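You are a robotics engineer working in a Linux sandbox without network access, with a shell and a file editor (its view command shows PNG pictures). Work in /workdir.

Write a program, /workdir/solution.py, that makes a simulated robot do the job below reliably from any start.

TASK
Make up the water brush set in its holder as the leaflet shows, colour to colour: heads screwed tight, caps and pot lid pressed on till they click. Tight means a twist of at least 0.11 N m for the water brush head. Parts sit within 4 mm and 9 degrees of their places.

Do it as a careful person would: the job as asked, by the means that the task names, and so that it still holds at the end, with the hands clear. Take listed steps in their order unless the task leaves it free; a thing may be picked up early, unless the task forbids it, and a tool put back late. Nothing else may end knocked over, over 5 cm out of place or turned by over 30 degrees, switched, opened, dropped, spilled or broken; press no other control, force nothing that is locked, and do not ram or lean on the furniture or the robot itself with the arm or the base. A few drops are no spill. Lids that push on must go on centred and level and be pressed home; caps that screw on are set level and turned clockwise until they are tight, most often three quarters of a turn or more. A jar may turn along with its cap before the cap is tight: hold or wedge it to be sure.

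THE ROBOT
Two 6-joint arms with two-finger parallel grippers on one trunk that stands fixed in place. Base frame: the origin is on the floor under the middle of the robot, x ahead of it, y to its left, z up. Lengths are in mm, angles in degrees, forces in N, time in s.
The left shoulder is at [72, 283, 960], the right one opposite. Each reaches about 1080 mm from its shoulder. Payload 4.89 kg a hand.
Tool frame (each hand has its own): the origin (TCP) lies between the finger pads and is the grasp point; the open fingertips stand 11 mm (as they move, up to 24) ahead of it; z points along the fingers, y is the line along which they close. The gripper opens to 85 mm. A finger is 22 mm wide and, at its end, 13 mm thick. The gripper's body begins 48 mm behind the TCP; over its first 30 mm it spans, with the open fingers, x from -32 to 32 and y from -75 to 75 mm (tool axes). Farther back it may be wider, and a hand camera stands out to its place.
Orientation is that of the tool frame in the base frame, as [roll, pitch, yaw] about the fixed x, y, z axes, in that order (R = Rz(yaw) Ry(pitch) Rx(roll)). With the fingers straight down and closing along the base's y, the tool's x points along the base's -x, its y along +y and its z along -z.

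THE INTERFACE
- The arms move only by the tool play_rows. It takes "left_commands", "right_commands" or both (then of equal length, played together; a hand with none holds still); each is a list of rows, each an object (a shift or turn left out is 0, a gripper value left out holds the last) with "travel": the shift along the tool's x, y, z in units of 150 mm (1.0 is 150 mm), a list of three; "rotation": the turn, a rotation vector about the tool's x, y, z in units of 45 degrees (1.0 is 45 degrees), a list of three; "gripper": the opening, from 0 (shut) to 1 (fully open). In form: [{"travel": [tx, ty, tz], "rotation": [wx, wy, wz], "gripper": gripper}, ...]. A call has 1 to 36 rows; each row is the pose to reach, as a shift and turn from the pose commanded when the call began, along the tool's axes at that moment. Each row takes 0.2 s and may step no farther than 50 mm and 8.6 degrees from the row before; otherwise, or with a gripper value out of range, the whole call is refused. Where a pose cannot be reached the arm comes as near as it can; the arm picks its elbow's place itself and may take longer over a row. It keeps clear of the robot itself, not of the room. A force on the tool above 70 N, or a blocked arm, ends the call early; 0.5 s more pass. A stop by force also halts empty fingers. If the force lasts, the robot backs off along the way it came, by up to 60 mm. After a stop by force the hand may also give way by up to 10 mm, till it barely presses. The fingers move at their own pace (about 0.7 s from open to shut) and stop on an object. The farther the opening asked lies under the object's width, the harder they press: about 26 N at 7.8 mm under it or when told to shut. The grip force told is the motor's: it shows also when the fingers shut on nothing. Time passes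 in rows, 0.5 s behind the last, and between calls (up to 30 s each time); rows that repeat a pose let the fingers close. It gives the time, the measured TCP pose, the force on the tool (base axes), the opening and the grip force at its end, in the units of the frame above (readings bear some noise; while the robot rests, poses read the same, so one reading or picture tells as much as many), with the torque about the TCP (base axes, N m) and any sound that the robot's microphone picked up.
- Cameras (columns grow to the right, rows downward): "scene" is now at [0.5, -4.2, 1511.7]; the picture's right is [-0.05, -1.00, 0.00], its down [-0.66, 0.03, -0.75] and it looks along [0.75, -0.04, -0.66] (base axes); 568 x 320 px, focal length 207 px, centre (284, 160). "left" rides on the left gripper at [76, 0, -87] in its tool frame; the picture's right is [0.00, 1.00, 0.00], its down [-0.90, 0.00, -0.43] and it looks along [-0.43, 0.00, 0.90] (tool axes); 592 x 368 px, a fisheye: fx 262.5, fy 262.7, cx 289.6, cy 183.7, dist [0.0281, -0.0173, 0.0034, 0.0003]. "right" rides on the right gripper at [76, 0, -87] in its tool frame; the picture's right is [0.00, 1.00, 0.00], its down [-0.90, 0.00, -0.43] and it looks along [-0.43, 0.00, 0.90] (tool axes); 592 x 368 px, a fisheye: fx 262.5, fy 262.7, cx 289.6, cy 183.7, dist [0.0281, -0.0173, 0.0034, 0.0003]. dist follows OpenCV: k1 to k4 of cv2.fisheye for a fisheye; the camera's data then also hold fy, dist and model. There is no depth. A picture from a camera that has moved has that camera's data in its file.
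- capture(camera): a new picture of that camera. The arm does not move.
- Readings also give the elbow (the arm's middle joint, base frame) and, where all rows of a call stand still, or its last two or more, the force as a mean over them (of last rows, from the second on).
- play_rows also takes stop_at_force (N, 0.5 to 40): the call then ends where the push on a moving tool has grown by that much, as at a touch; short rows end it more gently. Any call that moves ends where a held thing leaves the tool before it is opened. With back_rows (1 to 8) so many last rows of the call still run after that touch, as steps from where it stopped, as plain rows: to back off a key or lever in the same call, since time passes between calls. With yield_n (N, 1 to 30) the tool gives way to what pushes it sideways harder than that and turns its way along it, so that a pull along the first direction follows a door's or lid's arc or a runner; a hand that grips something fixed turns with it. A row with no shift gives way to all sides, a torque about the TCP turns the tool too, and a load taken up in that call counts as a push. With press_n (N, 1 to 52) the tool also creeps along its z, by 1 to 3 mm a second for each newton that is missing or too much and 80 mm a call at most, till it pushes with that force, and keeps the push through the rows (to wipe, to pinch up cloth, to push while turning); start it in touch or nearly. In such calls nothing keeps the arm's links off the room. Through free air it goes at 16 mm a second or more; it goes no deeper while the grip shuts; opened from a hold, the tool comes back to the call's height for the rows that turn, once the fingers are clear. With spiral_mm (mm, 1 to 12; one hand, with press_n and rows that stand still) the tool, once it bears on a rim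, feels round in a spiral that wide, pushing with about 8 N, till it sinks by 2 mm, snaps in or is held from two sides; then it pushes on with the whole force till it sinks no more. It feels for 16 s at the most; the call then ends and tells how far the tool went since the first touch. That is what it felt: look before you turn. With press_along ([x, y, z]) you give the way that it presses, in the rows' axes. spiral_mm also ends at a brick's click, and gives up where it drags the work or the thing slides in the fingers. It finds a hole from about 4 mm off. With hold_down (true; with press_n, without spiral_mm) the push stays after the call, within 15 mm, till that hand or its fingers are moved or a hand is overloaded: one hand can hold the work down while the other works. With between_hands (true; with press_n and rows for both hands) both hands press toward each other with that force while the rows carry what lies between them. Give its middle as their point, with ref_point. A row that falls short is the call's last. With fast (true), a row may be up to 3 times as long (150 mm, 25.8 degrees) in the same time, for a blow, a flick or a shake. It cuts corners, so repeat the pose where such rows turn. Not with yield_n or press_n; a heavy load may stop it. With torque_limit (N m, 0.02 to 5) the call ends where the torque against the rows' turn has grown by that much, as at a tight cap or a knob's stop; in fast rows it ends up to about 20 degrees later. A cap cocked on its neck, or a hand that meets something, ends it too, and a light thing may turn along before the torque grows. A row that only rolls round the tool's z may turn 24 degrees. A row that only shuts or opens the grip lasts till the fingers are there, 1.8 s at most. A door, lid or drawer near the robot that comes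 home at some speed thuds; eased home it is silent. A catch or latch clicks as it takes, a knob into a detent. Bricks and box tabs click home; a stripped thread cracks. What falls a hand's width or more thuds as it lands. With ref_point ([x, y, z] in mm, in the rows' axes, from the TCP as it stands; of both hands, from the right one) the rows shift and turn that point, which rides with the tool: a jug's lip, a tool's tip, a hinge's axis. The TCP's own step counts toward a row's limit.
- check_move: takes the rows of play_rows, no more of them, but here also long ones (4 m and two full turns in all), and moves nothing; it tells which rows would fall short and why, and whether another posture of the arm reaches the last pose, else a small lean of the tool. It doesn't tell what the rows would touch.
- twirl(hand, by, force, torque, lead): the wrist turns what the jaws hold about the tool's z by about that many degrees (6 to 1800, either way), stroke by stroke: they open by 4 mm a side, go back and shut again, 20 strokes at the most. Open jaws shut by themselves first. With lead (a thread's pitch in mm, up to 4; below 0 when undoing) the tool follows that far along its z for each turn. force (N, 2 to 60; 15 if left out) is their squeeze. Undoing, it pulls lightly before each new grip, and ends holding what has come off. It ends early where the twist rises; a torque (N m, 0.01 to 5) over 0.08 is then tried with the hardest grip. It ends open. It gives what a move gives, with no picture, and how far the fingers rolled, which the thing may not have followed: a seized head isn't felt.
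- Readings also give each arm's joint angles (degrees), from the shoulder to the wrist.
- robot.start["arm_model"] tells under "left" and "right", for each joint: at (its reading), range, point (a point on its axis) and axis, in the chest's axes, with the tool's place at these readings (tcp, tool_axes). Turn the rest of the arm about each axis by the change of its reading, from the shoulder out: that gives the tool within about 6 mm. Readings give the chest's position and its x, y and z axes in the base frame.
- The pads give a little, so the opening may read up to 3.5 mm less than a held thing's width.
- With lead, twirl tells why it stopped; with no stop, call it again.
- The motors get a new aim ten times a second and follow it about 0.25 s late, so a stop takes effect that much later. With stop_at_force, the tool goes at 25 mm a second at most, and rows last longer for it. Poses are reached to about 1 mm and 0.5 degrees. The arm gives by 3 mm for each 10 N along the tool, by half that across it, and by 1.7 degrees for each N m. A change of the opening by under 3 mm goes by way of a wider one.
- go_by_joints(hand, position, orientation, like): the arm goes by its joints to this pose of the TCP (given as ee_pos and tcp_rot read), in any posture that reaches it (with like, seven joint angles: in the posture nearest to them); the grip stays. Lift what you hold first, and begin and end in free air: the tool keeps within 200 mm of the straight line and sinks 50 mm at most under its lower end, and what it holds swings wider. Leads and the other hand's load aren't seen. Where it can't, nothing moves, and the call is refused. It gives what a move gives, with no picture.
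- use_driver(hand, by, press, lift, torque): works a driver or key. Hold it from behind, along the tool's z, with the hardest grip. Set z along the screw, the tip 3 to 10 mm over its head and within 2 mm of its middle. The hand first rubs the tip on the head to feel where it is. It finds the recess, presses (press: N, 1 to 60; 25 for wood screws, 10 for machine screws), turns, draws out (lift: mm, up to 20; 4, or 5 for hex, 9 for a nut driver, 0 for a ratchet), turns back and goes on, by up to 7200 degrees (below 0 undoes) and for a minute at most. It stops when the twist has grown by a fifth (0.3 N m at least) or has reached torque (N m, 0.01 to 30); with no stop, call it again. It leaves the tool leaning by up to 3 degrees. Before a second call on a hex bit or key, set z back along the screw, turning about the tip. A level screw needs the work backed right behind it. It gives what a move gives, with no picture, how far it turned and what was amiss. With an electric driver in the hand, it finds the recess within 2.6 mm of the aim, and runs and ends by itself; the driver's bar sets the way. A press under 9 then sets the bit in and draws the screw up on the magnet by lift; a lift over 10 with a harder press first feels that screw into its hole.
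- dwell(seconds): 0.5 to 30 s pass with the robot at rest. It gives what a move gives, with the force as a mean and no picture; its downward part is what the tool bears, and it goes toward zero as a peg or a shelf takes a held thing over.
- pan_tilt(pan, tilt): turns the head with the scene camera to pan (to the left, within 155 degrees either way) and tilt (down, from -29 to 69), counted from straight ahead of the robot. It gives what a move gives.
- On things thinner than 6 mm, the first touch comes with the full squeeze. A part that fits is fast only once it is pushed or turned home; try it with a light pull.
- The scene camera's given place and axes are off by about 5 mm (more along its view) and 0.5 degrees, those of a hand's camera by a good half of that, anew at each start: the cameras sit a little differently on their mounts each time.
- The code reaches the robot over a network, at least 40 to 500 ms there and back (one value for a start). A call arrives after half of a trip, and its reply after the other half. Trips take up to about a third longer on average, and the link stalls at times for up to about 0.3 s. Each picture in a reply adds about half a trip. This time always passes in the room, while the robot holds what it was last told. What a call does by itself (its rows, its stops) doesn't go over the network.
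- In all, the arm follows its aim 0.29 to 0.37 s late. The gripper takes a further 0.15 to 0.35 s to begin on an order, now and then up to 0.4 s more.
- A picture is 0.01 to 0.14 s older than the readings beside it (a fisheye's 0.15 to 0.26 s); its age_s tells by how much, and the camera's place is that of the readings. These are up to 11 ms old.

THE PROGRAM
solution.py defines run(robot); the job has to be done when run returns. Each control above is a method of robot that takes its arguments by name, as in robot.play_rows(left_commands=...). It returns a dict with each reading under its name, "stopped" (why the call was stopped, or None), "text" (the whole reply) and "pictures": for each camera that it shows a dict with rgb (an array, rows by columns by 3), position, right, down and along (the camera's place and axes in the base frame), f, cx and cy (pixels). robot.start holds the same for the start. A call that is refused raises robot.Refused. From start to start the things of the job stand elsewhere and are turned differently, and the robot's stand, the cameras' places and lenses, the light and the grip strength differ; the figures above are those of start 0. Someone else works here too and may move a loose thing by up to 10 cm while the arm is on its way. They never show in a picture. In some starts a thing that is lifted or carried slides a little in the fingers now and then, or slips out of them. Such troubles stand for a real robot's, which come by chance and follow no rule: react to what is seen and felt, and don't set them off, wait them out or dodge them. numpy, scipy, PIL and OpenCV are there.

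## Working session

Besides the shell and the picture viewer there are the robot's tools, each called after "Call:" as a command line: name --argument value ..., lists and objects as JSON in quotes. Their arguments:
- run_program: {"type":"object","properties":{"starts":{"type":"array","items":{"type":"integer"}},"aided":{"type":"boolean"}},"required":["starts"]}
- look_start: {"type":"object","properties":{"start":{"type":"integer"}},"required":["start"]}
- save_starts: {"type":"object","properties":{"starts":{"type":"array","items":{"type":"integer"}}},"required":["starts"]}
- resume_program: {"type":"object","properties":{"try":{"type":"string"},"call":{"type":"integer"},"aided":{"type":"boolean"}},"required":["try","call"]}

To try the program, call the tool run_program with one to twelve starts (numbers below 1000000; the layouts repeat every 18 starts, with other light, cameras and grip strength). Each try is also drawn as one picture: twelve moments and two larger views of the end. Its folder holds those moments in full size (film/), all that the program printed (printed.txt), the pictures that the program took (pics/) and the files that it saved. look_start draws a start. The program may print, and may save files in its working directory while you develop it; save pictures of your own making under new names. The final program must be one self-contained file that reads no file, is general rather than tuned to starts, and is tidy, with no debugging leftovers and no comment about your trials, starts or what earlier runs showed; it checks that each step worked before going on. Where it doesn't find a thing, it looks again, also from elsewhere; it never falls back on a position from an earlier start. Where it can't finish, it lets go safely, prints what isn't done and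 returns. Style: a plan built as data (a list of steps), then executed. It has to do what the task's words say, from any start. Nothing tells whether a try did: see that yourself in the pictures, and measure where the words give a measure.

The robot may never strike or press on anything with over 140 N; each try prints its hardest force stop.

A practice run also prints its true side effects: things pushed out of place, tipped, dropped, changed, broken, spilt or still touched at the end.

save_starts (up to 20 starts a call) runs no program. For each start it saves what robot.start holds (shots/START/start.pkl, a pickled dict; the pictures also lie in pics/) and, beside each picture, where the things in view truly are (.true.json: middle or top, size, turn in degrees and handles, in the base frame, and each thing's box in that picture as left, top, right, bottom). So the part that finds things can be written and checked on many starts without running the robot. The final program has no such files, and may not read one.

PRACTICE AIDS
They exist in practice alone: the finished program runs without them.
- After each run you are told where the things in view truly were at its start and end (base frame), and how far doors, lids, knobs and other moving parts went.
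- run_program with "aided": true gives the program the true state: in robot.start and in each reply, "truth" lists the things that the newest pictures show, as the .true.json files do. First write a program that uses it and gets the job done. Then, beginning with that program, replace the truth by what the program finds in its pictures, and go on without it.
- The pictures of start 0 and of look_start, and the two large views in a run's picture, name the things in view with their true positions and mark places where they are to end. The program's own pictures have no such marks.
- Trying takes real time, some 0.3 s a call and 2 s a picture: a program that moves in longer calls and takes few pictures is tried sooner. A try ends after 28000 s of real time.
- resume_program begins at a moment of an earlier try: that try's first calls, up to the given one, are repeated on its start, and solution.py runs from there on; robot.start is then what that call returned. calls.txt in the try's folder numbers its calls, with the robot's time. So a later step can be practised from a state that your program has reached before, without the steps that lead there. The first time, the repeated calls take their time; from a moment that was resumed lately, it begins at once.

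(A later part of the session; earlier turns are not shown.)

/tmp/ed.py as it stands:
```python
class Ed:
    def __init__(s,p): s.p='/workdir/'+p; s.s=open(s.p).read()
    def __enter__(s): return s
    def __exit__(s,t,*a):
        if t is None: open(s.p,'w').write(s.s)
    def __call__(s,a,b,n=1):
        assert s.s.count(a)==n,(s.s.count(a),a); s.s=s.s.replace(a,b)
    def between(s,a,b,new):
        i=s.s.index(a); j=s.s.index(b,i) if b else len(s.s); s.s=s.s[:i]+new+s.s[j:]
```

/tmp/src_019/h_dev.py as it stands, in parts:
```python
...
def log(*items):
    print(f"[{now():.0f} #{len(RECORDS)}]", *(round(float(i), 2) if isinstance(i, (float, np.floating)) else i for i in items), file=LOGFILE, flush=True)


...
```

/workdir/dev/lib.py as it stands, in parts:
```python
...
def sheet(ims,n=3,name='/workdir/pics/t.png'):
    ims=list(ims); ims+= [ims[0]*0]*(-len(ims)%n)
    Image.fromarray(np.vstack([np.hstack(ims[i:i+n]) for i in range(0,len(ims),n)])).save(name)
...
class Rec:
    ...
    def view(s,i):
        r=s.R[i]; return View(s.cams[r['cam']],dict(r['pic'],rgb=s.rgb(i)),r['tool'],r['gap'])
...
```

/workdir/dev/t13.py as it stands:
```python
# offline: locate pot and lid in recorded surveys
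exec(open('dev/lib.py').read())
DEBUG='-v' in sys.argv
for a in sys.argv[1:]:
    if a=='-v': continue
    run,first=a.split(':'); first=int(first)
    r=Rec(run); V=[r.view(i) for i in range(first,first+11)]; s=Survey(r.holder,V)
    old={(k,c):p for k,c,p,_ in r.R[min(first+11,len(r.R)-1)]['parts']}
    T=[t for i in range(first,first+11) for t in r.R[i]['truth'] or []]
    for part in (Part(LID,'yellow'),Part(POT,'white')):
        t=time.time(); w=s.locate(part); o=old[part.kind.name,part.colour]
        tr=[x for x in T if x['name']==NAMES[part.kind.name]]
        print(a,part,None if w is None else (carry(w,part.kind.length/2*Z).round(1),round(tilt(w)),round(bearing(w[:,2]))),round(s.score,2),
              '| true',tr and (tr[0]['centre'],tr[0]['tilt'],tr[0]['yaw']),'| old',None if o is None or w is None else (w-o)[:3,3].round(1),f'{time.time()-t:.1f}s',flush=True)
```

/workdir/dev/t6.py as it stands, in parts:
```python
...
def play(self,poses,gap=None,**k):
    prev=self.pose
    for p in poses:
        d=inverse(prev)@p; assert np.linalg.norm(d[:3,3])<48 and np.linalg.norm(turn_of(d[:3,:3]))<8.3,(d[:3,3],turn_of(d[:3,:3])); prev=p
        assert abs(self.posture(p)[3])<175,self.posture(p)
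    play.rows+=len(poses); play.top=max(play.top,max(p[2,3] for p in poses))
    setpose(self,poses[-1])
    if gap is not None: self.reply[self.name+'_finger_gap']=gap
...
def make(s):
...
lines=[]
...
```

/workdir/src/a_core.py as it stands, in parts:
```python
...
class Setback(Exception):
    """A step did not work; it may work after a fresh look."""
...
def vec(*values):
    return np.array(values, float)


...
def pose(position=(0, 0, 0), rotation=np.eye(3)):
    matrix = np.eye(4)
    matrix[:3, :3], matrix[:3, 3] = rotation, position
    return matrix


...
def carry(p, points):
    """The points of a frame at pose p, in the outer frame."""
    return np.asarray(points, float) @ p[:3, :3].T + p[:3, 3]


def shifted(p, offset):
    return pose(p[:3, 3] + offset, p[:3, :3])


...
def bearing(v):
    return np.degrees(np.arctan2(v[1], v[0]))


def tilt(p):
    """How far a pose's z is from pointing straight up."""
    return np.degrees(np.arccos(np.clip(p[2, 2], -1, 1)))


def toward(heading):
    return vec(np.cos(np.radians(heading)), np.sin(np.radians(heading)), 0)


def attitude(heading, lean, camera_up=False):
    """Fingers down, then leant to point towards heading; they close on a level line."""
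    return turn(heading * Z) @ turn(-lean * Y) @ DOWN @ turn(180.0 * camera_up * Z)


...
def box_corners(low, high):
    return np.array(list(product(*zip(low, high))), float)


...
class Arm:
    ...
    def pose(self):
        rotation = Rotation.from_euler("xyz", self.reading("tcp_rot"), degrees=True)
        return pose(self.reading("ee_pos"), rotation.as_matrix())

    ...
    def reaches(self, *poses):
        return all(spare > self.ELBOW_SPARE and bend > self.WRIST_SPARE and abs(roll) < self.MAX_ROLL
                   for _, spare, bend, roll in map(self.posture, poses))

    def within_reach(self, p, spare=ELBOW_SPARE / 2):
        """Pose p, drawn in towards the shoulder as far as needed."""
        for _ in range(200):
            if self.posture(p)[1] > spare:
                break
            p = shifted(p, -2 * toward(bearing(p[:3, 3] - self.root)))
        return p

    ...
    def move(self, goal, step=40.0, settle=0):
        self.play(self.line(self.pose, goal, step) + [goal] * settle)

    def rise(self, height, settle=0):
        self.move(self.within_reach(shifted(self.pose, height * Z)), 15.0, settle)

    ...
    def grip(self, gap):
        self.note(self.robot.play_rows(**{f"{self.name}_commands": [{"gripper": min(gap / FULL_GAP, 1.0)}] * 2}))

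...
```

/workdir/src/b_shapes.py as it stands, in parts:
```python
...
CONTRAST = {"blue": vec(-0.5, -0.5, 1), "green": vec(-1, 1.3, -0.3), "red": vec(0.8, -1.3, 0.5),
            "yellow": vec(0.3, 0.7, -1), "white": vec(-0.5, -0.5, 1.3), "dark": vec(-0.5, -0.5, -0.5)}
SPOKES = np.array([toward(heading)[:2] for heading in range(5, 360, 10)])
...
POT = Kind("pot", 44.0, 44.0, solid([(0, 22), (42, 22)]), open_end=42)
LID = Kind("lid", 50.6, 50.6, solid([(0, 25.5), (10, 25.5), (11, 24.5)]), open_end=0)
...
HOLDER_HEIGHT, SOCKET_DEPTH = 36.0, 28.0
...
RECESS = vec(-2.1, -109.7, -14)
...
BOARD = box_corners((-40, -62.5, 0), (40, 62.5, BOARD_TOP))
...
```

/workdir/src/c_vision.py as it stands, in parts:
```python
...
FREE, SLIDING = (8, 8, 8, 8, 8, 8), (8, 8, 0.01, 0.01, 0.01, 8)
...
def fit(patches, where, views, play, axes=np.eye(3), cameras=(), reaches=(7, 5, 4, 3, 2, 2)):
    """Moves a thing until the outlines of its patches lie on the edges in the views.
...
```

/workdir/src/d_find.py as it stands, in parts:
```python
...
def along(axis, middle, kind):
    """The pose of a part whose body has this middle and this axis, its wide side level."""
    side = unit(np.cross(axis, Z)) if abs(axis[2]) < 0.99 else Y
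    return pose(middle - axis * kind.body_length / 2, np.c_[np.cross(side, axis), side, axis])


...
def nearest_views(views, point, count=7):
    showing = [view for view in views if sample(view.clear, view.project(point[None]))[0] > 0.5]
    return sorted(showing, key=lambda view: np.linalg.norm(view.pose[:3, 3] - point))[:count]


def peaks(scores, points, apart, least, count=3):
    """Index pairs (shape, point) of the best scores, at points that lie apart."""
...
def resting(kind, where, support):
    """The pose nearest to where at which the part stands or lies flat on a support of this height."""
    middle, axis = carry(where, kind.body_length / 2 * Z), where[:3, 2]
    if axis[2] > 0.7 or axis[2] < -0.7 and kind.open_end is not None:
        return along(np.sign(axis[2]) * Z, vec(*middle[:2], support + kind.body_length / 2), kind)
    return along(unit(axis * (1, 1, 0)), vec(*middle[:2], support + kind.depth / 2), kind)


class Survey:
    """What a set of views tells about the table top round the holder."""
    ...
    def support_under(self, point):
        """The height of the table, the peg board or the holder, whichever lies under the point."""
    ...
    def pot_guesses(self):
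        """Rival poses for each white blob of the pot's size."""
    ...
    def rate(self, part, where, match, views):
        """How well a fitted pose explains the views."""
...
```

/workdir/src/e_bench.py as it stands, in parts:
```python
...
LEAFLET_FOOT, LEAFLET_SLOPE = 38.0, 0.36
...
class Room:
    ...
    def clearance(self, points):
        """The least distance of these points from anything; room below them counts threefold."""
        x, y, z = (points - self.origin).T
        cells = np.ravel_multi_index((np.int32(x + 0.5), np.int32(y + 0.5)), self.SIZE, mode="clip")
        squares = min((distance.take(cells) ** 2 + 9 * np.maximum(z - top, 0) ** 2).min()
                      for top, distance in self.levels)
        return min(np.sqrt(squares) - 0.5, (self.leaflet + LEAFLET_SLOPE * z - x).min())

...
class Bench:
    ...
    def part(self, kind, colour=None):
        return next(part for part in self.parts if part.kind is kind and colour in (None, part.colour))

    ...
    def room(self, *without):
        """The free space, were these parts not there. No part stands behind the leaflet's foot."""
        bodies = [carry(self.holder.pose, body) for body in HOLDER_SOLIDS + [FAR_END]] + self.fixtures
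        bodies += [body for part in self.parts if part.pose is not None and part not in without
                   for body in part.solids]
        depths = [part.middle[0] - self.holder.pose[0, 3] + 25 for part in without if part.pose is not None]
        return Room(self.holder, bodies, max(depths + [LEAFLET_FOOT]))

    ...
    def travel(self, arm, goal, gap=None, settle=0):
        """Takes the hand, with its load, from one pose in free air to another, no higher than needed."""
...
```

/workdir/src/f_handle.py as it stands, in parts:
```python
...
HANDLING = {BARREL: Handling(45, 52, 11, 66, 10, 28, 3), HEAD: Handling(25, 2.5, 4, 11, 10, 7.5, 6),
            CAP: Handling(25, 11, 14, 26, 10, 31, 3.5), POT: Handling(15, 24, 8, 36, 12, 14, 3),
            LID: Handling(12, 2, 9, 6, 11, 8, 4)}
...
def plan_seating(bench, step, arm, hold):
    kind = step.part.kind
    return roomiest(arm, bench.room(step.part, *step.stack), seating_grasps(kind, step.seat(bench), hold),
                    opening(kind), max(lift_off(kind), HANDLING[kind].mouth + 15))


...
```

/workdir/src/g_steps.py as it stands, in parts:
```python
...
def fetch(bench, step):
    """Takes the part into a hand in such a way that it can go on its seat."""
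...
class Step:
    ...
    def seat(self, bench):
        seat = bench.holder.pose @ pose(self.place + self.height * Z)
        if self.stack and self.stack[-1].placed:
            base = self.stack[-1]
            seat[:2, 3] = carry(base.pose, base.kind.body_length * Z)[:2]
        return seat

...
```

```bash
cd /workdir; sed -i 's/"white": vec(-0.5, -0.5, 1.3)/"white": vec(-1, -1, 2.3)/' src/b_shapes.py; (python dev/t13.py 019_start40:46 019_start48:47 017_start1:87 017_start1:60 017_start6:69 017_start6:81 019_start3{6,7,8,9}:1 > /tmp/o1 2>&1 &); python dev/t13.py 019_start4{0,1,2,3,4,5,6,8}:1 017_start{2,5,12,14,15}:1 > /tmp/o2 2>&1; sleep 10; cat /tmp/o1 /tmp/o2 | sed 's/array//g' | cut -c1-170
```

```text
019_start40:46 yellow lid (([ 845. , -200.4,  745.5]), 0, 64) 0.83 | true [] | old [0. 0. 0.] 1.7s
019_start40:46 white pot (([ 759.5, -237.7,  762. ]), 90, -97) 0.71 | true [] | old None 3.4s
019_start48:47 yellow lid (([ 733.9, -200.8,  745.4]), 0, 118) 0.84 | true [] | old [0. 0. 0.] 1.6s
019_start48:47 white pot (([ 798.4, -158.9,  760.9]), 180, -42) 0.72 | true [] | old None 4.2s
017_start1:87 yellow lid (([ 912.2, -207.4,  745.7]), 180, 75) 0.64 | true ([912.0, -207.0, 747.0], 176, -36.0) | old [-0.5  0.5 11. ] 5.5s
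017_start1:87 white pot (([ 937.7, -130.2,  783.6]), 1, -45) 0.87 | true ([938.0, -130.0, 783.0], 0, -63.0) | old [-0.1  0.1  0. ] 16.9s
017_start1:60 yellow lid (([ 898.9, -229.1,  745.7]), 0, 105) 0.86 | true ([899.0, -229.0, 746.0], 0, 4.0) | old [0. 0. 0.] 1.6s
017_start1:60 white pot (([ 824. , -239.5,  761.2]), 0, -83) 0.99 | true ([824.0, -240.0, 761.0], 0, -87.0) | old [ 0. -0. -0.] 4.2s
017_start6:69 yellow lid (([ 871.5, -145.7,  798.2]), 47, -135) 0.79 | true ([872.0, -146.0, 798.0], 47, -111.0) | old [-0.  0. -0.] 2.8s
017_start6:69 white pot None 0.4 | true ([889.0, -129.0, 783.0], 0, 108.0) | old None 14.9s
017_start6:81 yellow lid (([ 836.2, -182.3,  765. ]), 90, -151) 0.85 | true ([836.0, -183.0, 766.0], 90, -60.0) | old None 2.5s
017_start6:81 white pot None 0.4 | true ([890.0, -130.0, 783.0], 0, 109.0) | old None 14.7s
019_start36:1 yellow lid (([ 845.8, -196.7,  745.1]), 0, 160) 0.86 | true [] | old [0. 0. 0.] 1.5s
019_start36:1 white pot (([ 747.8, -244.8,  760.6]), 0, -71) 0.97 | true [] | old [0. 0. 0.] 2.8s
019_start37:1 yellow lid (([ 899.2, -229.3,  745. ]), 0, -81) 0.86 | true [] | old [-0. -0.  0.] 1.5s
019_start37:1 white pot (([ 795.2, -222.5,  760.5]), 0, -64) 0.97 | true [] | old [ 0. -0.  0.] 2.9s
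019_start38:1 yellow lid (([ 828.8, -184.5,  745.3]), 0, -172) 0.93 | true [] | old [0. 0. 0.] 1.2s
019_start38:1 white pot (([ 721.2, -206.6,  760.8]), 0, -89) 0.91 | true [] | old [ 0. -0. -0.] 2.8s
019_start40:1 yellow lid (([ 845. , -200.5,  745.5]), 0, 159) 0.84 | true [] | old [0. 0. 0.] 1.2s
019_start40:1 white pot (([ 712.3, -219.2,  761. ]), 0, -75) 0.95 | true [] | old [-0. -0. -0.] 2.6s
019_start41:1 yellow lid (([ 840.6, -288.8,  745.4]), 0, -161) 0.88 | true [] | old [-0. -0.  0.] 1.2s
019_start41:1 white pot (([ 681.5, -263.3,  760.9]), 0, -90) 0.93 | true [] | old [ 0. -0.  0.] 2.9s
019_start42:1 yellow lid (([ 807.9, -208.2,  745.4]), 0, 159) 0.85 | true [] | old [-0.  0. -0.] 1.3s
019_start42:1 white pot (([ 696.4, -182.9,  760.9]), 0, -93) 0.91 | true [] | old [-0.  0.  0.] 3.0s
019_start43:1 yellow lid (([ 828.5, -205.5,  745.5]), 0, 98) 0.86 | true [] | old [-0.  0. -0.] 1.5s
019_start43:1 white pot (([ 691.4, -154.3,  761. ]), 0, -88) 0.97 | true [] | old [ 0. -0. -0.] 3.1s
019_start44:1 yellow lid (([ 824.8, -232.7,  745.6]), 0, 30) 0.88 | true [] | old [ 0. -0.  0.] 1.6s
019_start44:1 white pot (([ 731.8, -176. ,  761.1]), 0, -78) 0.87 | true [] | old [ 0. -0. -0.] 2.5s
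019_start45:1 yellow lid (([ 834. , -207.6,  745.6]), 0, 142) 0.79 | true [] | old [0. 0. 0.] 2.4s
019_start45:1 white pot (([ 717.8, -198.1,  761.1]), 0, -79) 0.98 | true [] | old [-0.  0. -0.] 3.2s
019_start46:1 yellow lid (([ 833.9, -149. ,  745.6]), 0, -106) 0.91 | true [] | old [0. 0. 0.] 1.3s
019_start46:1 white pot (([ 640.7, -154.9,  761.1]), 0, -94) 0.95 | true [] | old [ 0.  0. -0.] 2.2s
019_start48:1 yellow lid (([ 733.8, -200.7,  745.4]), 0, 177) 0.73 | true [] | old [0. 0. 0.] 2.0s
019_start48:1 white pot (([ 704.5, -121.8,  760.9]), 0, -76) 0.92 | true [] | old [-0. -0.  0.] 3.6s
017_start2:1 yellow lid (([ 828.8, -184.4,  745.6]), 0, 36) 0.89 | true ([829.0, -184.0, 746.0], 0, -103.0) | old [0. 0. 0.] 1.8s
017_start2:1 white pot (([ 721.3, -206.8,  761.1]), 0, -89) 0.88 | true ([721.0, -207.0, 761.0], 0, 83.0) | old [ 0. -0. -0.] 2.6s
017_start5:1 yellow lid (([ 840.8, -288.8,  745.4]), 0, -170) 0.85 | true ([840.0, -289.0, 746.0], 0, 90.0) | old [-0. -0.  0.] 1.1s
017_start5:1 white pot (([ 681.4, -263.3,  760.9]), 0, -74) 1.01 | true ([682.0, -264.0, 761.0], 0, 162.0) | old [-0. -0. -0.] 2.9s
017_start12:1 yellow lid (([ 734. , -201.1,  745.5]), 0, -120) 0.7 | true ([734.0, -201.0, 746.0], 0, 24.0) | old [0. 0. 0.] 1.3s
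017_start12:1 white pot (([ 704.7, -122.1,  761. ]), 0, -84) 0.94 | true ([705.0, -122.0, 761.0], 0, -179.0) | old [ 0.  0. -0.] 4.3s
017_start14:1 yellow lid (([ 877.9, -270. ,  745.3]), 0, -141) 0.77 | true ([878.0, -270.0, 746.0], 0, -173.0) | old [ 0.  0. -0.] 1.1s
017_start14:1 white pot (([ 726. , -258.5,  760.8]), 0, -89) 0.93 | true ([726.0, -259.0, 761.0], 0, -48.0) | old [-0.  0. -0.] 3.2s
017_start15:1 yellow lid (([821.6, -86. , 745.4]), 0, 106) 0.87 | true ([822.0, -86.0, 746.0], 0, -96.0) | old [-0. -0.  0.] 1.7s
017_start15:1 white pot (([724.6, -45.2, 760.9]), 0, -99) 1.01 | true ([725.0, -45.0, 761.0], 0, 60.0) | old [-0. -0.  0.] 3.6s
```

```bash
cd /workdir; python - <<'E'
exec(open('/tmp/ed.py').read())
with Ed('src/b_shapes.py') as r:
    r('''HOLDER_SOLIDS = [''','''RECESS_MIDDLE = box_corners(RECESS - (12, 12, 0), RECESS + (12, 12, 0))
HOLDER_SOLIDS = [''')
with Ed('src/d_find.py') as r:
    r('''in ((self.holder.pose, HOLDER_SOLIDS[0]), (self.board, BOARD)):''','''in ((self.holder.pose, RECESS_MIDDLE), (self.holder.pose, HOLDER_SOLIDS[0]), (self.board, BOARD)):''')
E
python dev/t13.py 017_start6:69 017_start6:81 017_start1:87 | grep pot | cut -c1-150
cat > dev/t14.py <<'E'
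# random tumbled pots and lids: can fetch plan its way?
import sys,re
__name__='x'
exec(open('dev/t6.py').read())
rng=np.random.default_rng(int(sys.argv[1])); N=int(sys.argv[2])
for kind,n,mode in ((POT,9,'lying'),(POT,9,'inv'),(LID,10,'lying'),(LID,10,'inv')):
    res=[]; t=time.time()
    while len(res)<N:
        s=rng.choice(S); b=make(s)
        for st in b.plan[:n]: st.part.pose=st.seat(b); st.part.placed=True
        step=b.plan[n]; room=b.room(step.part)
        x,y=rng.uniform(-190,10),rng.uniform(-230,-40)
        where=resting(kind,along(toward(rng.uniform(0,360)) if mode=='lying' else -Z,carry(b.holder.pose,(x,y,0)),kind),b.table)
        if room.clearance(carry(where,kind.skin))<0.4: continue
        step.part.pose=where; lines.clear(); play.rows=play.top=0
        try:
            fetch(b,step); r='+'.join(re.search(r'skew (\S+) margin (\S+)',l).expand(r'\1/\2')+('' if str(step.part) in l else 'n') for l in lines if l.startswith('shift')) or 'direct'
            L=b.load; sp,tool=plan_seating(b,step,L.arm,L.hold); b.travel(L.arm,shifted(tool,(HANDLING[kind].mouth+15)*Z)); r+=f'>{sp}'
        except Setback as e: r=f'FAIL(s{s} {x:.0f},{y:.0f},{bearing(where[:,2]):.0f} {str(e)[:14]} {len(lines)})'
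        res.append(r)
    print(kind.name,mode,res,round(time.time()-t),flush=True)
E
(timeout 540 python dev/t14.py 1 12 > /tmp/o1 2>&1 &) ; timeout 540 python dev/t14.py 2 12 > /tmp/o2 2>&1; sleep 15; cat /tmp/o1 /tmp/o2
```

```text
017_start6:69 white pot None 0.4 | true ([889.0, -129.0, 783.0], 0, 108.0) | old None 12.2s
017_start6:81 white pot None 0.4 | true ([890.0, -130.0, 783.0], 0, 109.0) | old None 13.0s
017_start1:87 white pot (array([ 938.1, -130.4,  783.2]), 0, -17) 0.99 | true ([938.0, -130.0, 783.0], 0, -63.0) | old [ 0.5 -0.2 -0.4] 14.3s
pot lying ['0/9.0>9.0', 'direct>9.0', 'direct>9.0', 'direct>9.0', 'direct>9.0', 'direct>9.0', 'direct>9.0', '0/9.0>9.0', 'direct>9.0', 'direct>9.0', 'direct>9.0', '0/9.0>9.0'] 38
pot inv ['0/9.0>9.0', '0/9.0>9.0', '0/9.0>9.0', '0/9.0>9.0', '0/9.0>9.0', '0/9.0>9.0', '0/9.0>9.0', '0/9.0>9.0', '0/9.0>9.0', '0/9.0>9.0', '0/9.0>9.0', '0/9.0>9.0'] 114
lid lying ['direct>9.0', 'direct>9.0', '0/9.0>9.0', 'direct>9.0', 'direct>9.0', 'direct>9.0', 'direct>9.0', 'direct>9.0', 'direct>9.0', 'direct>9.0', 'direct>9.0', '0/9.0>9.0'] 28
lid inv ['0/9.0>9.0', '0/9.0>9.0', '0/9.0>9.0', '0/9.0>9.0', '0/9.0>9.0', '0/9.0>9.0', '0/9.0>9.0', '0/9.0>9.0', '0/9.0>9.0', '0/9.0>9.0', '0/9.0>9.0', '0/9.0>9.0'] 105
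pot lying ['direct>9.0', 'direct>9.0', 'direct>9.0', 'direct>9.0', '0/9.0>9.0', 'direct>9.0', '0/9.0>9.0', 'direct>9.0', '0/9.0>9.0', 'direct>9.0', 'direct>9.0', '0/9.0>9.0'] 44
pot inv ['0/9.0>9.0', '0/9.0>9.0', '0/9.0>9.0', '0/9.0>9.0', '0/9.0>9.0', '0/9.0>9.0', '0/9.0>9.0', '0/9.0>9.0', '0/9.0>9.0', '0/9.0>9.0', '0/9.0>9.0', '0/9.0>9.0'] 115
lid lying ['0/9.0>9.0', '0/9.0>9.0', 'direct>9.0', 'direct>9.0', '90/9.0>9.0', 'direct>9.0', 'direct>9.0', 'direct>9.0', '0/9.0>9.0', 'direct>9.0', 'direct>9.0', 'direct>9.0'] 40
lid inv ['0/8.0>9.0', '0/9.0>9.0', '0/9.0>9.0', '0/9.0>9.0', '0/9.0>9.0', '0/9.0>9.0', '0/9.0>9.0', '0/9.0>9.0', '0/9.0>9.0', '0/9.0>9.0', '0/9.0>9.0', '0/9.0>9.0'] 101
```

```bash
cd /workdir; cat > /tmp/v.py <<'E'
exec(open('dev/lib.py').read())
ims=[]
for run,first in (('017_start6',81),('017_start1',87),('019_start40',46),('019_start48',47)):
    r=Rec(run); s=Survey(r.holder,[r.view(i) for i in range(first,first+11)])
    white,cubes=s.agreed['white'],s.cubes.reshape(-1,3)
    sc=ndimage.uniform_filter(white,11,mode='constant')-ndimage.uniform_filter(white,(23,23,11))
    print(run,[(tuple((cubes[b]-r.holder.pose[:3,3]).round().astype(int).tolist()),round(float(sc.flat[b]),2)) for _,b in peaks(sc.reshape(1,-1),cubes,30,0.1,count=10)])
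    for k in (7,15): ims.append(cv2.resize(np.uint8(255*white[::-1,::-1,k]),None,fx=2,fy=2))
sheet(ims,2)
E
python /tmp/v.py
```

```text
017_start6 [((54, 102, -15), 0.27), ((3, 45, 24), 0.26), ((51, 183, -21), 0.24), ((30, 99, 3), 0.22), ((102, 105, -6), 0.21), ((-252, -117, 24), 0.21), ((72, -201, 0), 0.21), ((-12, -102, 18), 0.2), ((84, 108, 21), 0.19), ((48, 24, -21), 0.18)]
017_start1 [((54, 186, -21), 0.26), ((3, 48, 24), 0.26), ((51, 108, -15), 0.26), ((30, 102, 6), 0.23), ((-15, -105, 18), 0.23), ((102, 108, -6), 0.22), ((-255, -117, 15), 0.21), ((75, -201, -3), 0.21), ((75, 111, 24), 0.2), ((-108, -327, 15), 0.19)]
019_start40 [((-132, -210, -18), 0.4), ((-135, -213, 12), 0.36), ((60, 129, -21), 0.32), ((-132, -240, -21), 0.25), ((39, 123, 0), 0.25), ((57, 207, -21), 0.24), ((0, 42, 24), 0.24), ((78, 132, 24), 0.23), ((57, -180, -3), 0.22), ((-246, 360, -6), 0.22)]
019_start48 [((-48, -183, 0), 0.44), ((60, 153, -21), 0.31), ((-36, -201, -21), 0.31), ((3, 45, 24), 0.27), ((57, 231, -21), 0.26), ((75, -156, -3), 0.26), ((81, 156, 24), 0.24), ((-63, -171, 24), 0.24), ((42, 141, 0), 0.22), ((57, -150, 21), 0.21)]
```

View /workdir/pics/t.png

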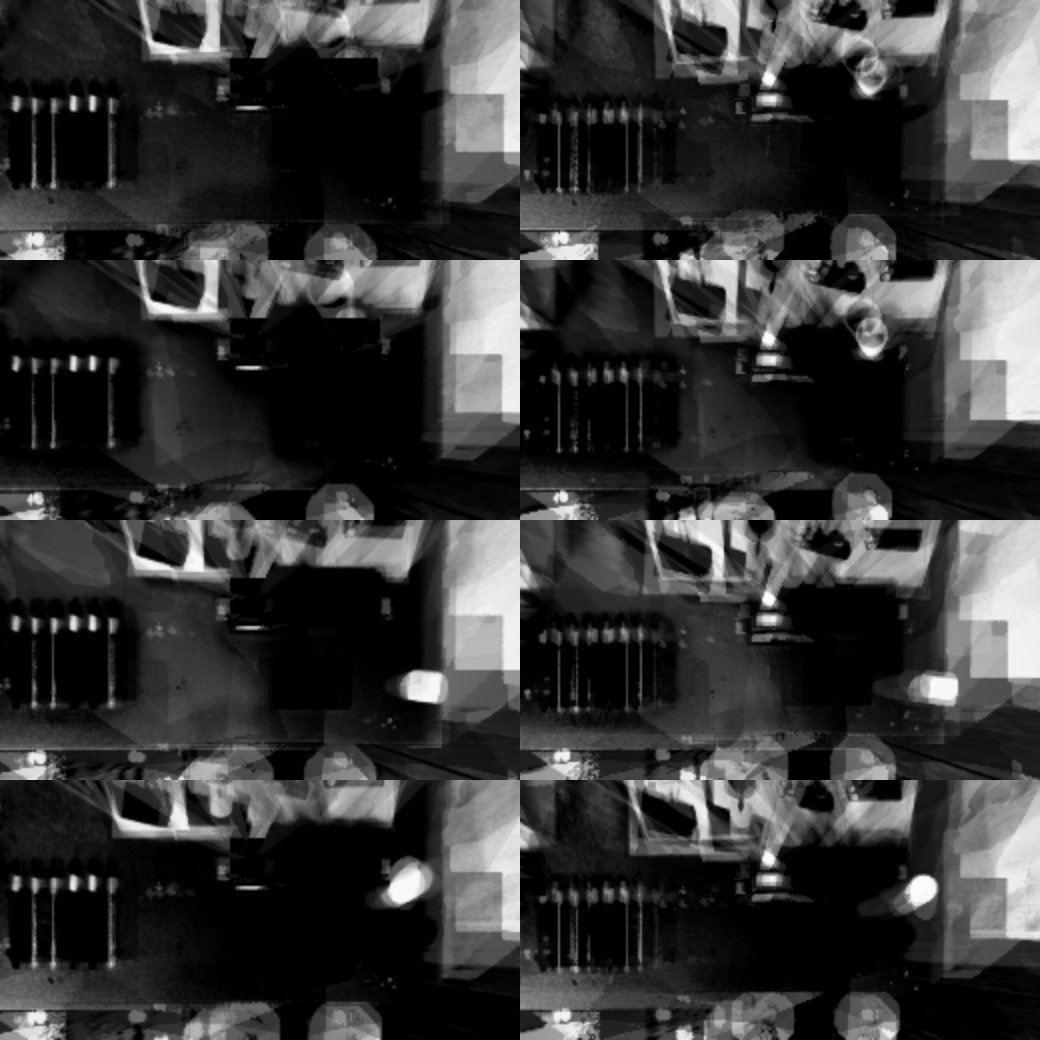

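```bash
cd /workdir; python - <<'E'
exec(open('/tmp/ed.py').read())
with Ed('src/d_find.py') as r:
    r.between("    def pot_guesses(self):","    def rate(",'''    def pot_guesses(self):
        """Rival poses for each white blob of the pot's size before the leaflet, and for the recess."""
        blobs = ndimage.uniform_filter(self.agreed["white"], 11)
        blobs -= ndimage.uniform_filter(self.agreed["white"], (23, 23, 11))
        blobs *= self.cubes[..., 0] < self.holder.pose[0, 3] + LEAFLET_FOOT
        spots = []
        for layer in (round((base + POT.length / 2) / self.PITCH) for base in (0, HOLDER_HEIGHT)):
            points = self.cubes[:, :, layer].reshape(-1, 3)
            spots += [points[best] for _, best in peaks(blobs[:, :, layer].reshape(1, -1), points, 30, 0.1)]
        for spot in spots + [carry(self.holder.pose, RECESS)]:
            if DEBUG: print('   blob', spot)  #DEV
            middle = vec(*spot[:2], self.support_under(spot) + POT.length / 2)
            yield [along(axis, middle, POT) for axis in (Z, -Z, *map(toward, range(0, 360, 30)))]

''')
with Ed('src/e_bench.py') as r:
    r("LEAFLET_FOOT, LEAFLET_SLOPE = 38.0, 0.36\n","")
with Ed('src/b_shapes.py') as r:
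    r("\nBOARD_TOP = 8.0\n","LEAFLET_FOOT, LEAFLET_SLOPE = 38.0, 0.36\n\nBOARD_TOP = 8.0\n")
E
sed -i "s/for part in (Part(LID,'yellow'),Part(POT,'white')):/for part in [Part(LID,'yellow'),Part(POT,'white')][int('-p' in sys.argv):]:/; s/if a=='-v': continue/if a[0]=='-': continue/" dev/t13.py
(python dev/t13.py -v -p 019_start40:46 019_start48:47 017_start1:87 017_start1:60 017_start6:69 017_start6:81 019_start3{6,7,8,9}:1 > /tmp/o1 2>&1 &); python dev/t13.py -v -p 019_start4{0,1,2,3,4,5,6,8}:1 017_start{2,5,12,14,15}:1 > /tmp/o2 2>&1; sleep 10; cat /tmp/o1 /tmp/o2 | grep -v '^      ' | sed 's/array//g' | cut -c1-100 | tr '\n' ' ' | sed 's/| true[^|]*|[^b]*/\n/g; s/| true[^|]*  blob/\n blob/g' | cut -c1-260
```

```text
   blob [ 758.59 -230.07  760.99] 019_start40:46 white pot (([ 759.5, -237.7,  762. ]), 90, -97) 0.71 
blob [ 792.6 -153.2  760.9] 019_start48:47 white pot (([ 798.4, -158.9,  760.9]), 180, -42) 0.72 
blob [670.68  78.89 761.16]    blob [ 670.68 -134.11  761.16]    blob [670.68 348.89 761.16]    blob [943.68  27.89 797.16]    blob [ 670.68 -137.11  797.16]    blob [ 922.68 -125.11  797.16] 017_start1:87 white pot (([ 938.1, -130.4,  783.2]), 0, -15) 0.99 
blob [926.46  82.04 760.71]    blob [641.46 349.04 760.71]    blob [926.46 157.04 760.71]    blob [893.46  25.04 796.71]    blob [ 620.46 -136.96  796.71]    blob [ 782.46 -343.96  796.71]    blob [ 888.39 -129.66  761.71] 017_start6:69 white pot None 0.4 
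blob [926.46  82.04 760.71]    blob [620.46  82.04 760.71]    blob [641.46 349.04 760.71]    blob [893.46  25.04 796.71]    blob [ 620.46 -136.96  796.71]    blob [ 878.46 -121.96  796.71] 017_start6:81 white pot (([ 889.3, -129.3,  782.7]), 0, -11) 0.96 
blob [ 790.68 -221.13  760.51] 019_start37:1 white pot (([ 795.2, -222.5,  760.5]), 0, -71) 0.96 
blob [ 716.75 -203.05  760.76] 019_start38:1 white pot (([ 721.2, -206.6,  760.8]), 0, -89) 0.91 
blob [ 710.59 -221.07  760.99] 019_start40:1 white pot (([ 712.3, -219.2,  761. ]), 0, -76) 0.95 
blob [ 678.62 -261.96  760.87] 019_start41:1 white pot (([ 681.5, -263.3,  760.9]), 0, -90) 0.93 
blob [ 692.57 -182.04  760.9 ] 019_start42:1 white pot (([ 696.4, -182.9,  760.9]), 0, -93) 0.91 
blob [ 686.67 -156.24  760.95] 019_start43:1 white pot (([ 691.4, -154.3,  761. ]), 0, -89) 0.97 
blob [ 728.53 -180.05  761.12] 019_start44:1 white pot (([ 731.8, -176. ,  761.1]), 0, -77) 0.87 
blob [ 713.68 -197.02  761.14] 019_start45:1 white pot (([ 717.8, -198.2,  761.1]), 0, -79) 0.98 
blob [ 636.56 -160.14  761.12] 019_start46:1 white pot (([ 640.7, -154.9,  761.1]), 0, -93) 0.95 
blob [ 699.6 -120.2  760.9] 019_start48:1 white pot (([ 704.5, -121.8,  760.9]), 0, -76) 0.92 
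blob [ 719.77 -203.21  761.1 ] 017_start2:1 white pot (([ 721.2, -206.6,  761.1]), 0, -81) 0.86 
blob [ 699.61 -120.02  760.99] 017_start12:1 white pot (([ 704.7, -122.1,  761. ]), 0, -84) 0.94 
blob [719.59 -46.97 760.93] 017_start15:1 white pot (([724.6, -45.2, 760.9]), 0, -97) 1.01 | true ([725.0, -45.0, 761.0], 0, 60. 
```

```bash
cd /workdir; python - <<'E'
exec(open('/tmp/ed.py').read())
with Ed('src/d_find.py') as r:
    r('''            middle = vec(*spot[:2], self.support_under(spot) + POT.length / 2)
            yield [along(axis, middle, POT) for axis in''','''            standing, _ = fit([(POT.body, "white")], pose((*spot[:2], self.support_under(spot))),
                              nearest_views(self.views, spot) or self.views, SLIDING, reaches=(14, 10, 7))
            middle = carry(standing, POT.length / 2 * Z)
            if DEBUG: print('   -> ', middle)  #DEV
            yield [along(axis, middle, POT) for axis in''')
E
(python dev/t13.py -v -p 019_start40:46 019_start48:47 017_start1:87 017_start1:60 017_start6:69 017_start6:81 019_start3{6,7,8,9}:1 > /tmp/o1 2>&1 &); python dev/t13.py -v -p 019_start4{0,1,2,3,4,5,6,8}:1 017_start{2,5,12,14,15}:1 > /tmp/o2 2>&1; sleep 10; cat /tmp/o1 /tmp/o2 | grep -v '^      ' | grep -B1 'white pot' | grep -v '^--' | sed 's/array//g' | cut -c1-78 | paste - - ; grep -E "on_seat white pot" runs/017_start6/log.txt | sed -n 1,9p | cut -c1-120
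```

```text
   ->  [ 759.78 -238.34  760.99]	019_start40:46 white pot (([ 759.5, -237.7,  762. ]), 90, -97) 0.71 | true [] 
   ->  [ 798.38 -158.91  760.9 ]	019_start48:47 white pot (([ 798.4, -158.9,  760.9]), 180, -39) 0.72 | true []
   ->  [ 936.11 -130.48  797.15]	017_start1:87 white pot (([ 938.1, -130.4,  783.2]), 0, -10) 0.98 | true ([938
   ->  [ 824.12 -240.1   761.16]	017_start1:60 white pot (([ 824. , -239.5,  761.2]), 0, -82) 0.99 | true ([824
   ->  [ 889.   -129.2   782.71]	017_start6:69 white pot None 0.4 | true ([889.0, -129.0, 783.0], 0, 108.0) | o
   ->  [ 889.68 -129.34  782.71]	017_start6:81 white pot (([ 889.3, -129.3,  782.7]), 0, -12) 0.96 | true ([890
   ->  [ 748.07 -245.22  760.59]	019_start36:1 white pot (([ 747.8, -244.8,  760.6]), 0, -71) 0.97 | true [] | 
   ->  [ 795.38 -222.93  760.51]	019_start37:1 white pot (([ 795.2, -222.5,  760.5]), 0, -64) 0.97 | true [] | 
   ->  [ 721.36 -206.75  760.76]	019_start38:1 white pot (([ 721.2, -206.6,  760.8]), 0, -88) 0.91 | true [] | 
   ->  [ 712.4  -219.2   760.99]	019_start40:1 white pot (([ 712.3, -219.2,  761. ]), 0, -75) 0.95 | true [] | 
   ->  [ 681.63 -263.5   760.87]	019_start41:1 white pot (([ 681.5, -263.3,  760.9]), 0, -90) 0.94 | true [] | 
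   ->  [ 696.34 -182.79  760.9 ]	019_start42:1 white pot (([ 696.4, -182.9,  760.9]), 0, -94) 0.91 | true [] | 
   ->  [ 691.46 -154.66  760.95]	019_start43:1 white pot (([ 691.4, -154.3,  761. ]), 0, -88) 0.97 | true [] | 
   ->  [ 732.02 -176.14  761.12]	019_start44:1 white pot (([ 731.8, -176. ,  761.1]), 0, -77) 0.88 | true [] | 
   ->  [ 717.93 -197.95  761.14]	019_start45:1 white pot (([ 717.8, -198.2,  761.1]), 0, -78) 0.99 | true [] | 
   ->  [ 640.91 -155.29  761.12]	019_start46:1 white pot (([ 640.7, -154.9,  761.1]), 0, -94) 0.94 | true [] | 
   ->  [ 704.65 -122.06  760.9 ]	019_start48:1 white pot (([ 704.5, -121.8,  760.9]), 0, -76) 0.92 | true [] | 
   ->  [ 721.36 -206.69  761.1 ]	017_start2:1 white pot (([ 721.3, -206.8,  761.1]), 0, -89) 0.88 | true ([721.
   ->  [ 681.57 -263.35  760.93]	017_start5:1 white pot (([ 681.4, -263.3,  760.9]), 0, -74) 1.01 | true ([682.
   ->  [ 704.63 -122.22  760.99]	017_start12:1 white pot (([ 704.7, -122.1,  761. ]), 0, -84) 0.94 | true ([705
   ->  [ 726.2  -258.7   760.77]	017_start14:1 white pot (([ 726. , -258.5,  760.8]), 0, -89) 0.93 | true ([726
   ->  [724.59 -45.14 760.93]	017_start15:1 white pot (([724.6, -45.2, 760.9]), 0, -99) 1.01 | true ([725.0,
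[1155 #68]    on_seat white pot 0 [0.2 0.2 0.1] [-0.1  0.3] 0.91
[1155 #68]    on_seat white pot 4 [0.  0.2 0.2] [-0.   0.3] 0.91
[1155 #68]    on_seat white pot 8 [-0.2  0.1  0.4] [0.  0.3] 0.9
[1234 #80]    on_seat white pot 0 [-0.4  0.5  0.5] [ 0.2 -0.1] 0.5
[1234 #80]    on_seat white pot 4 [-0.4  0.5  0.6] [ 0.3 -0.1] 0.5
[1234 #80]    on_seat white pot 8 [-0.4  0.4  0.6] [ 0.3 -0.1] 0.5
[1336 #92]    on_seat white pot 0 [0.4 0.5 0.5] [ 0.1 -0.1] 0.91
[1336 #92]    on_seat white pot 4 [0.4 0.5 0.5] [ 0.1 -0.1] 0.91
[1336 #92]    on_seat white pot 8 [0.4 0.5 0.5] [ 0.1 -0.1] 0.91
```

```bash
cd /workdir; python - <<'E'
exec(open('/tmp/ed.py').read())
with Ed('src/g_steps.py') as r:
    r('''            if not to_do or to_do[0].setbacks''','''            to_do = only(to_do)  #DEV
            if not to_do or to_do[0].setbacks''')
with Ed('src/h_dev.py') as r:
    r.between('import random\nDROPS',None,'''import random
DROPS = ['pot', 'pot', 'lid', 'lid']
ONLY = ('pot', 'lid')


def only(steps):
    return [s for s in steps if not ONLY or s.part.kind.name in ONLY]


def sabotage(bench, arm, path):
    L = bench.load
    if L and L.part.kind.name in DROPS and np.linalg.norm((path[-1] @ L.hold)[:2, 3] - next(s for s in bench.plan if s.part is L.part).seat(bench)[:2, 3]) < 5:
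        DROPS.remove(L.part.kind.name)
        n = random.randint(max(1, len(path) // 5), max(1, 2 * len(path) // 3))
        arm.play([arm.within_reach(p) for p in path[:n]])
        if L.part.kind in (POT, LID):
            arm.rise(25)
            now_ = arm.pose; lean = 180 - tilt(now_)
            goal = pose(now_[:3, 3], attitude(bearing(-now_[:3, 0]) if lean < 1 else bearing(now_[:, 2]), random.choice((-45, -40, 55))))
            if arm.reaches(goal): arm.move(goal)
        log('DROPPING', L.part, 'foot', L.foot, 'tilt', round(tilt(arm.pose @ L.hold)))
        arm.grip(arm.gap + 12); arm.grip(0)
        next(s for s in bench.plan if s.part is L.part).setbacks -= 1
        raise Setback('dropped on purpose')
''')
E
python dev/build.py
```

```text
1639 lines
```

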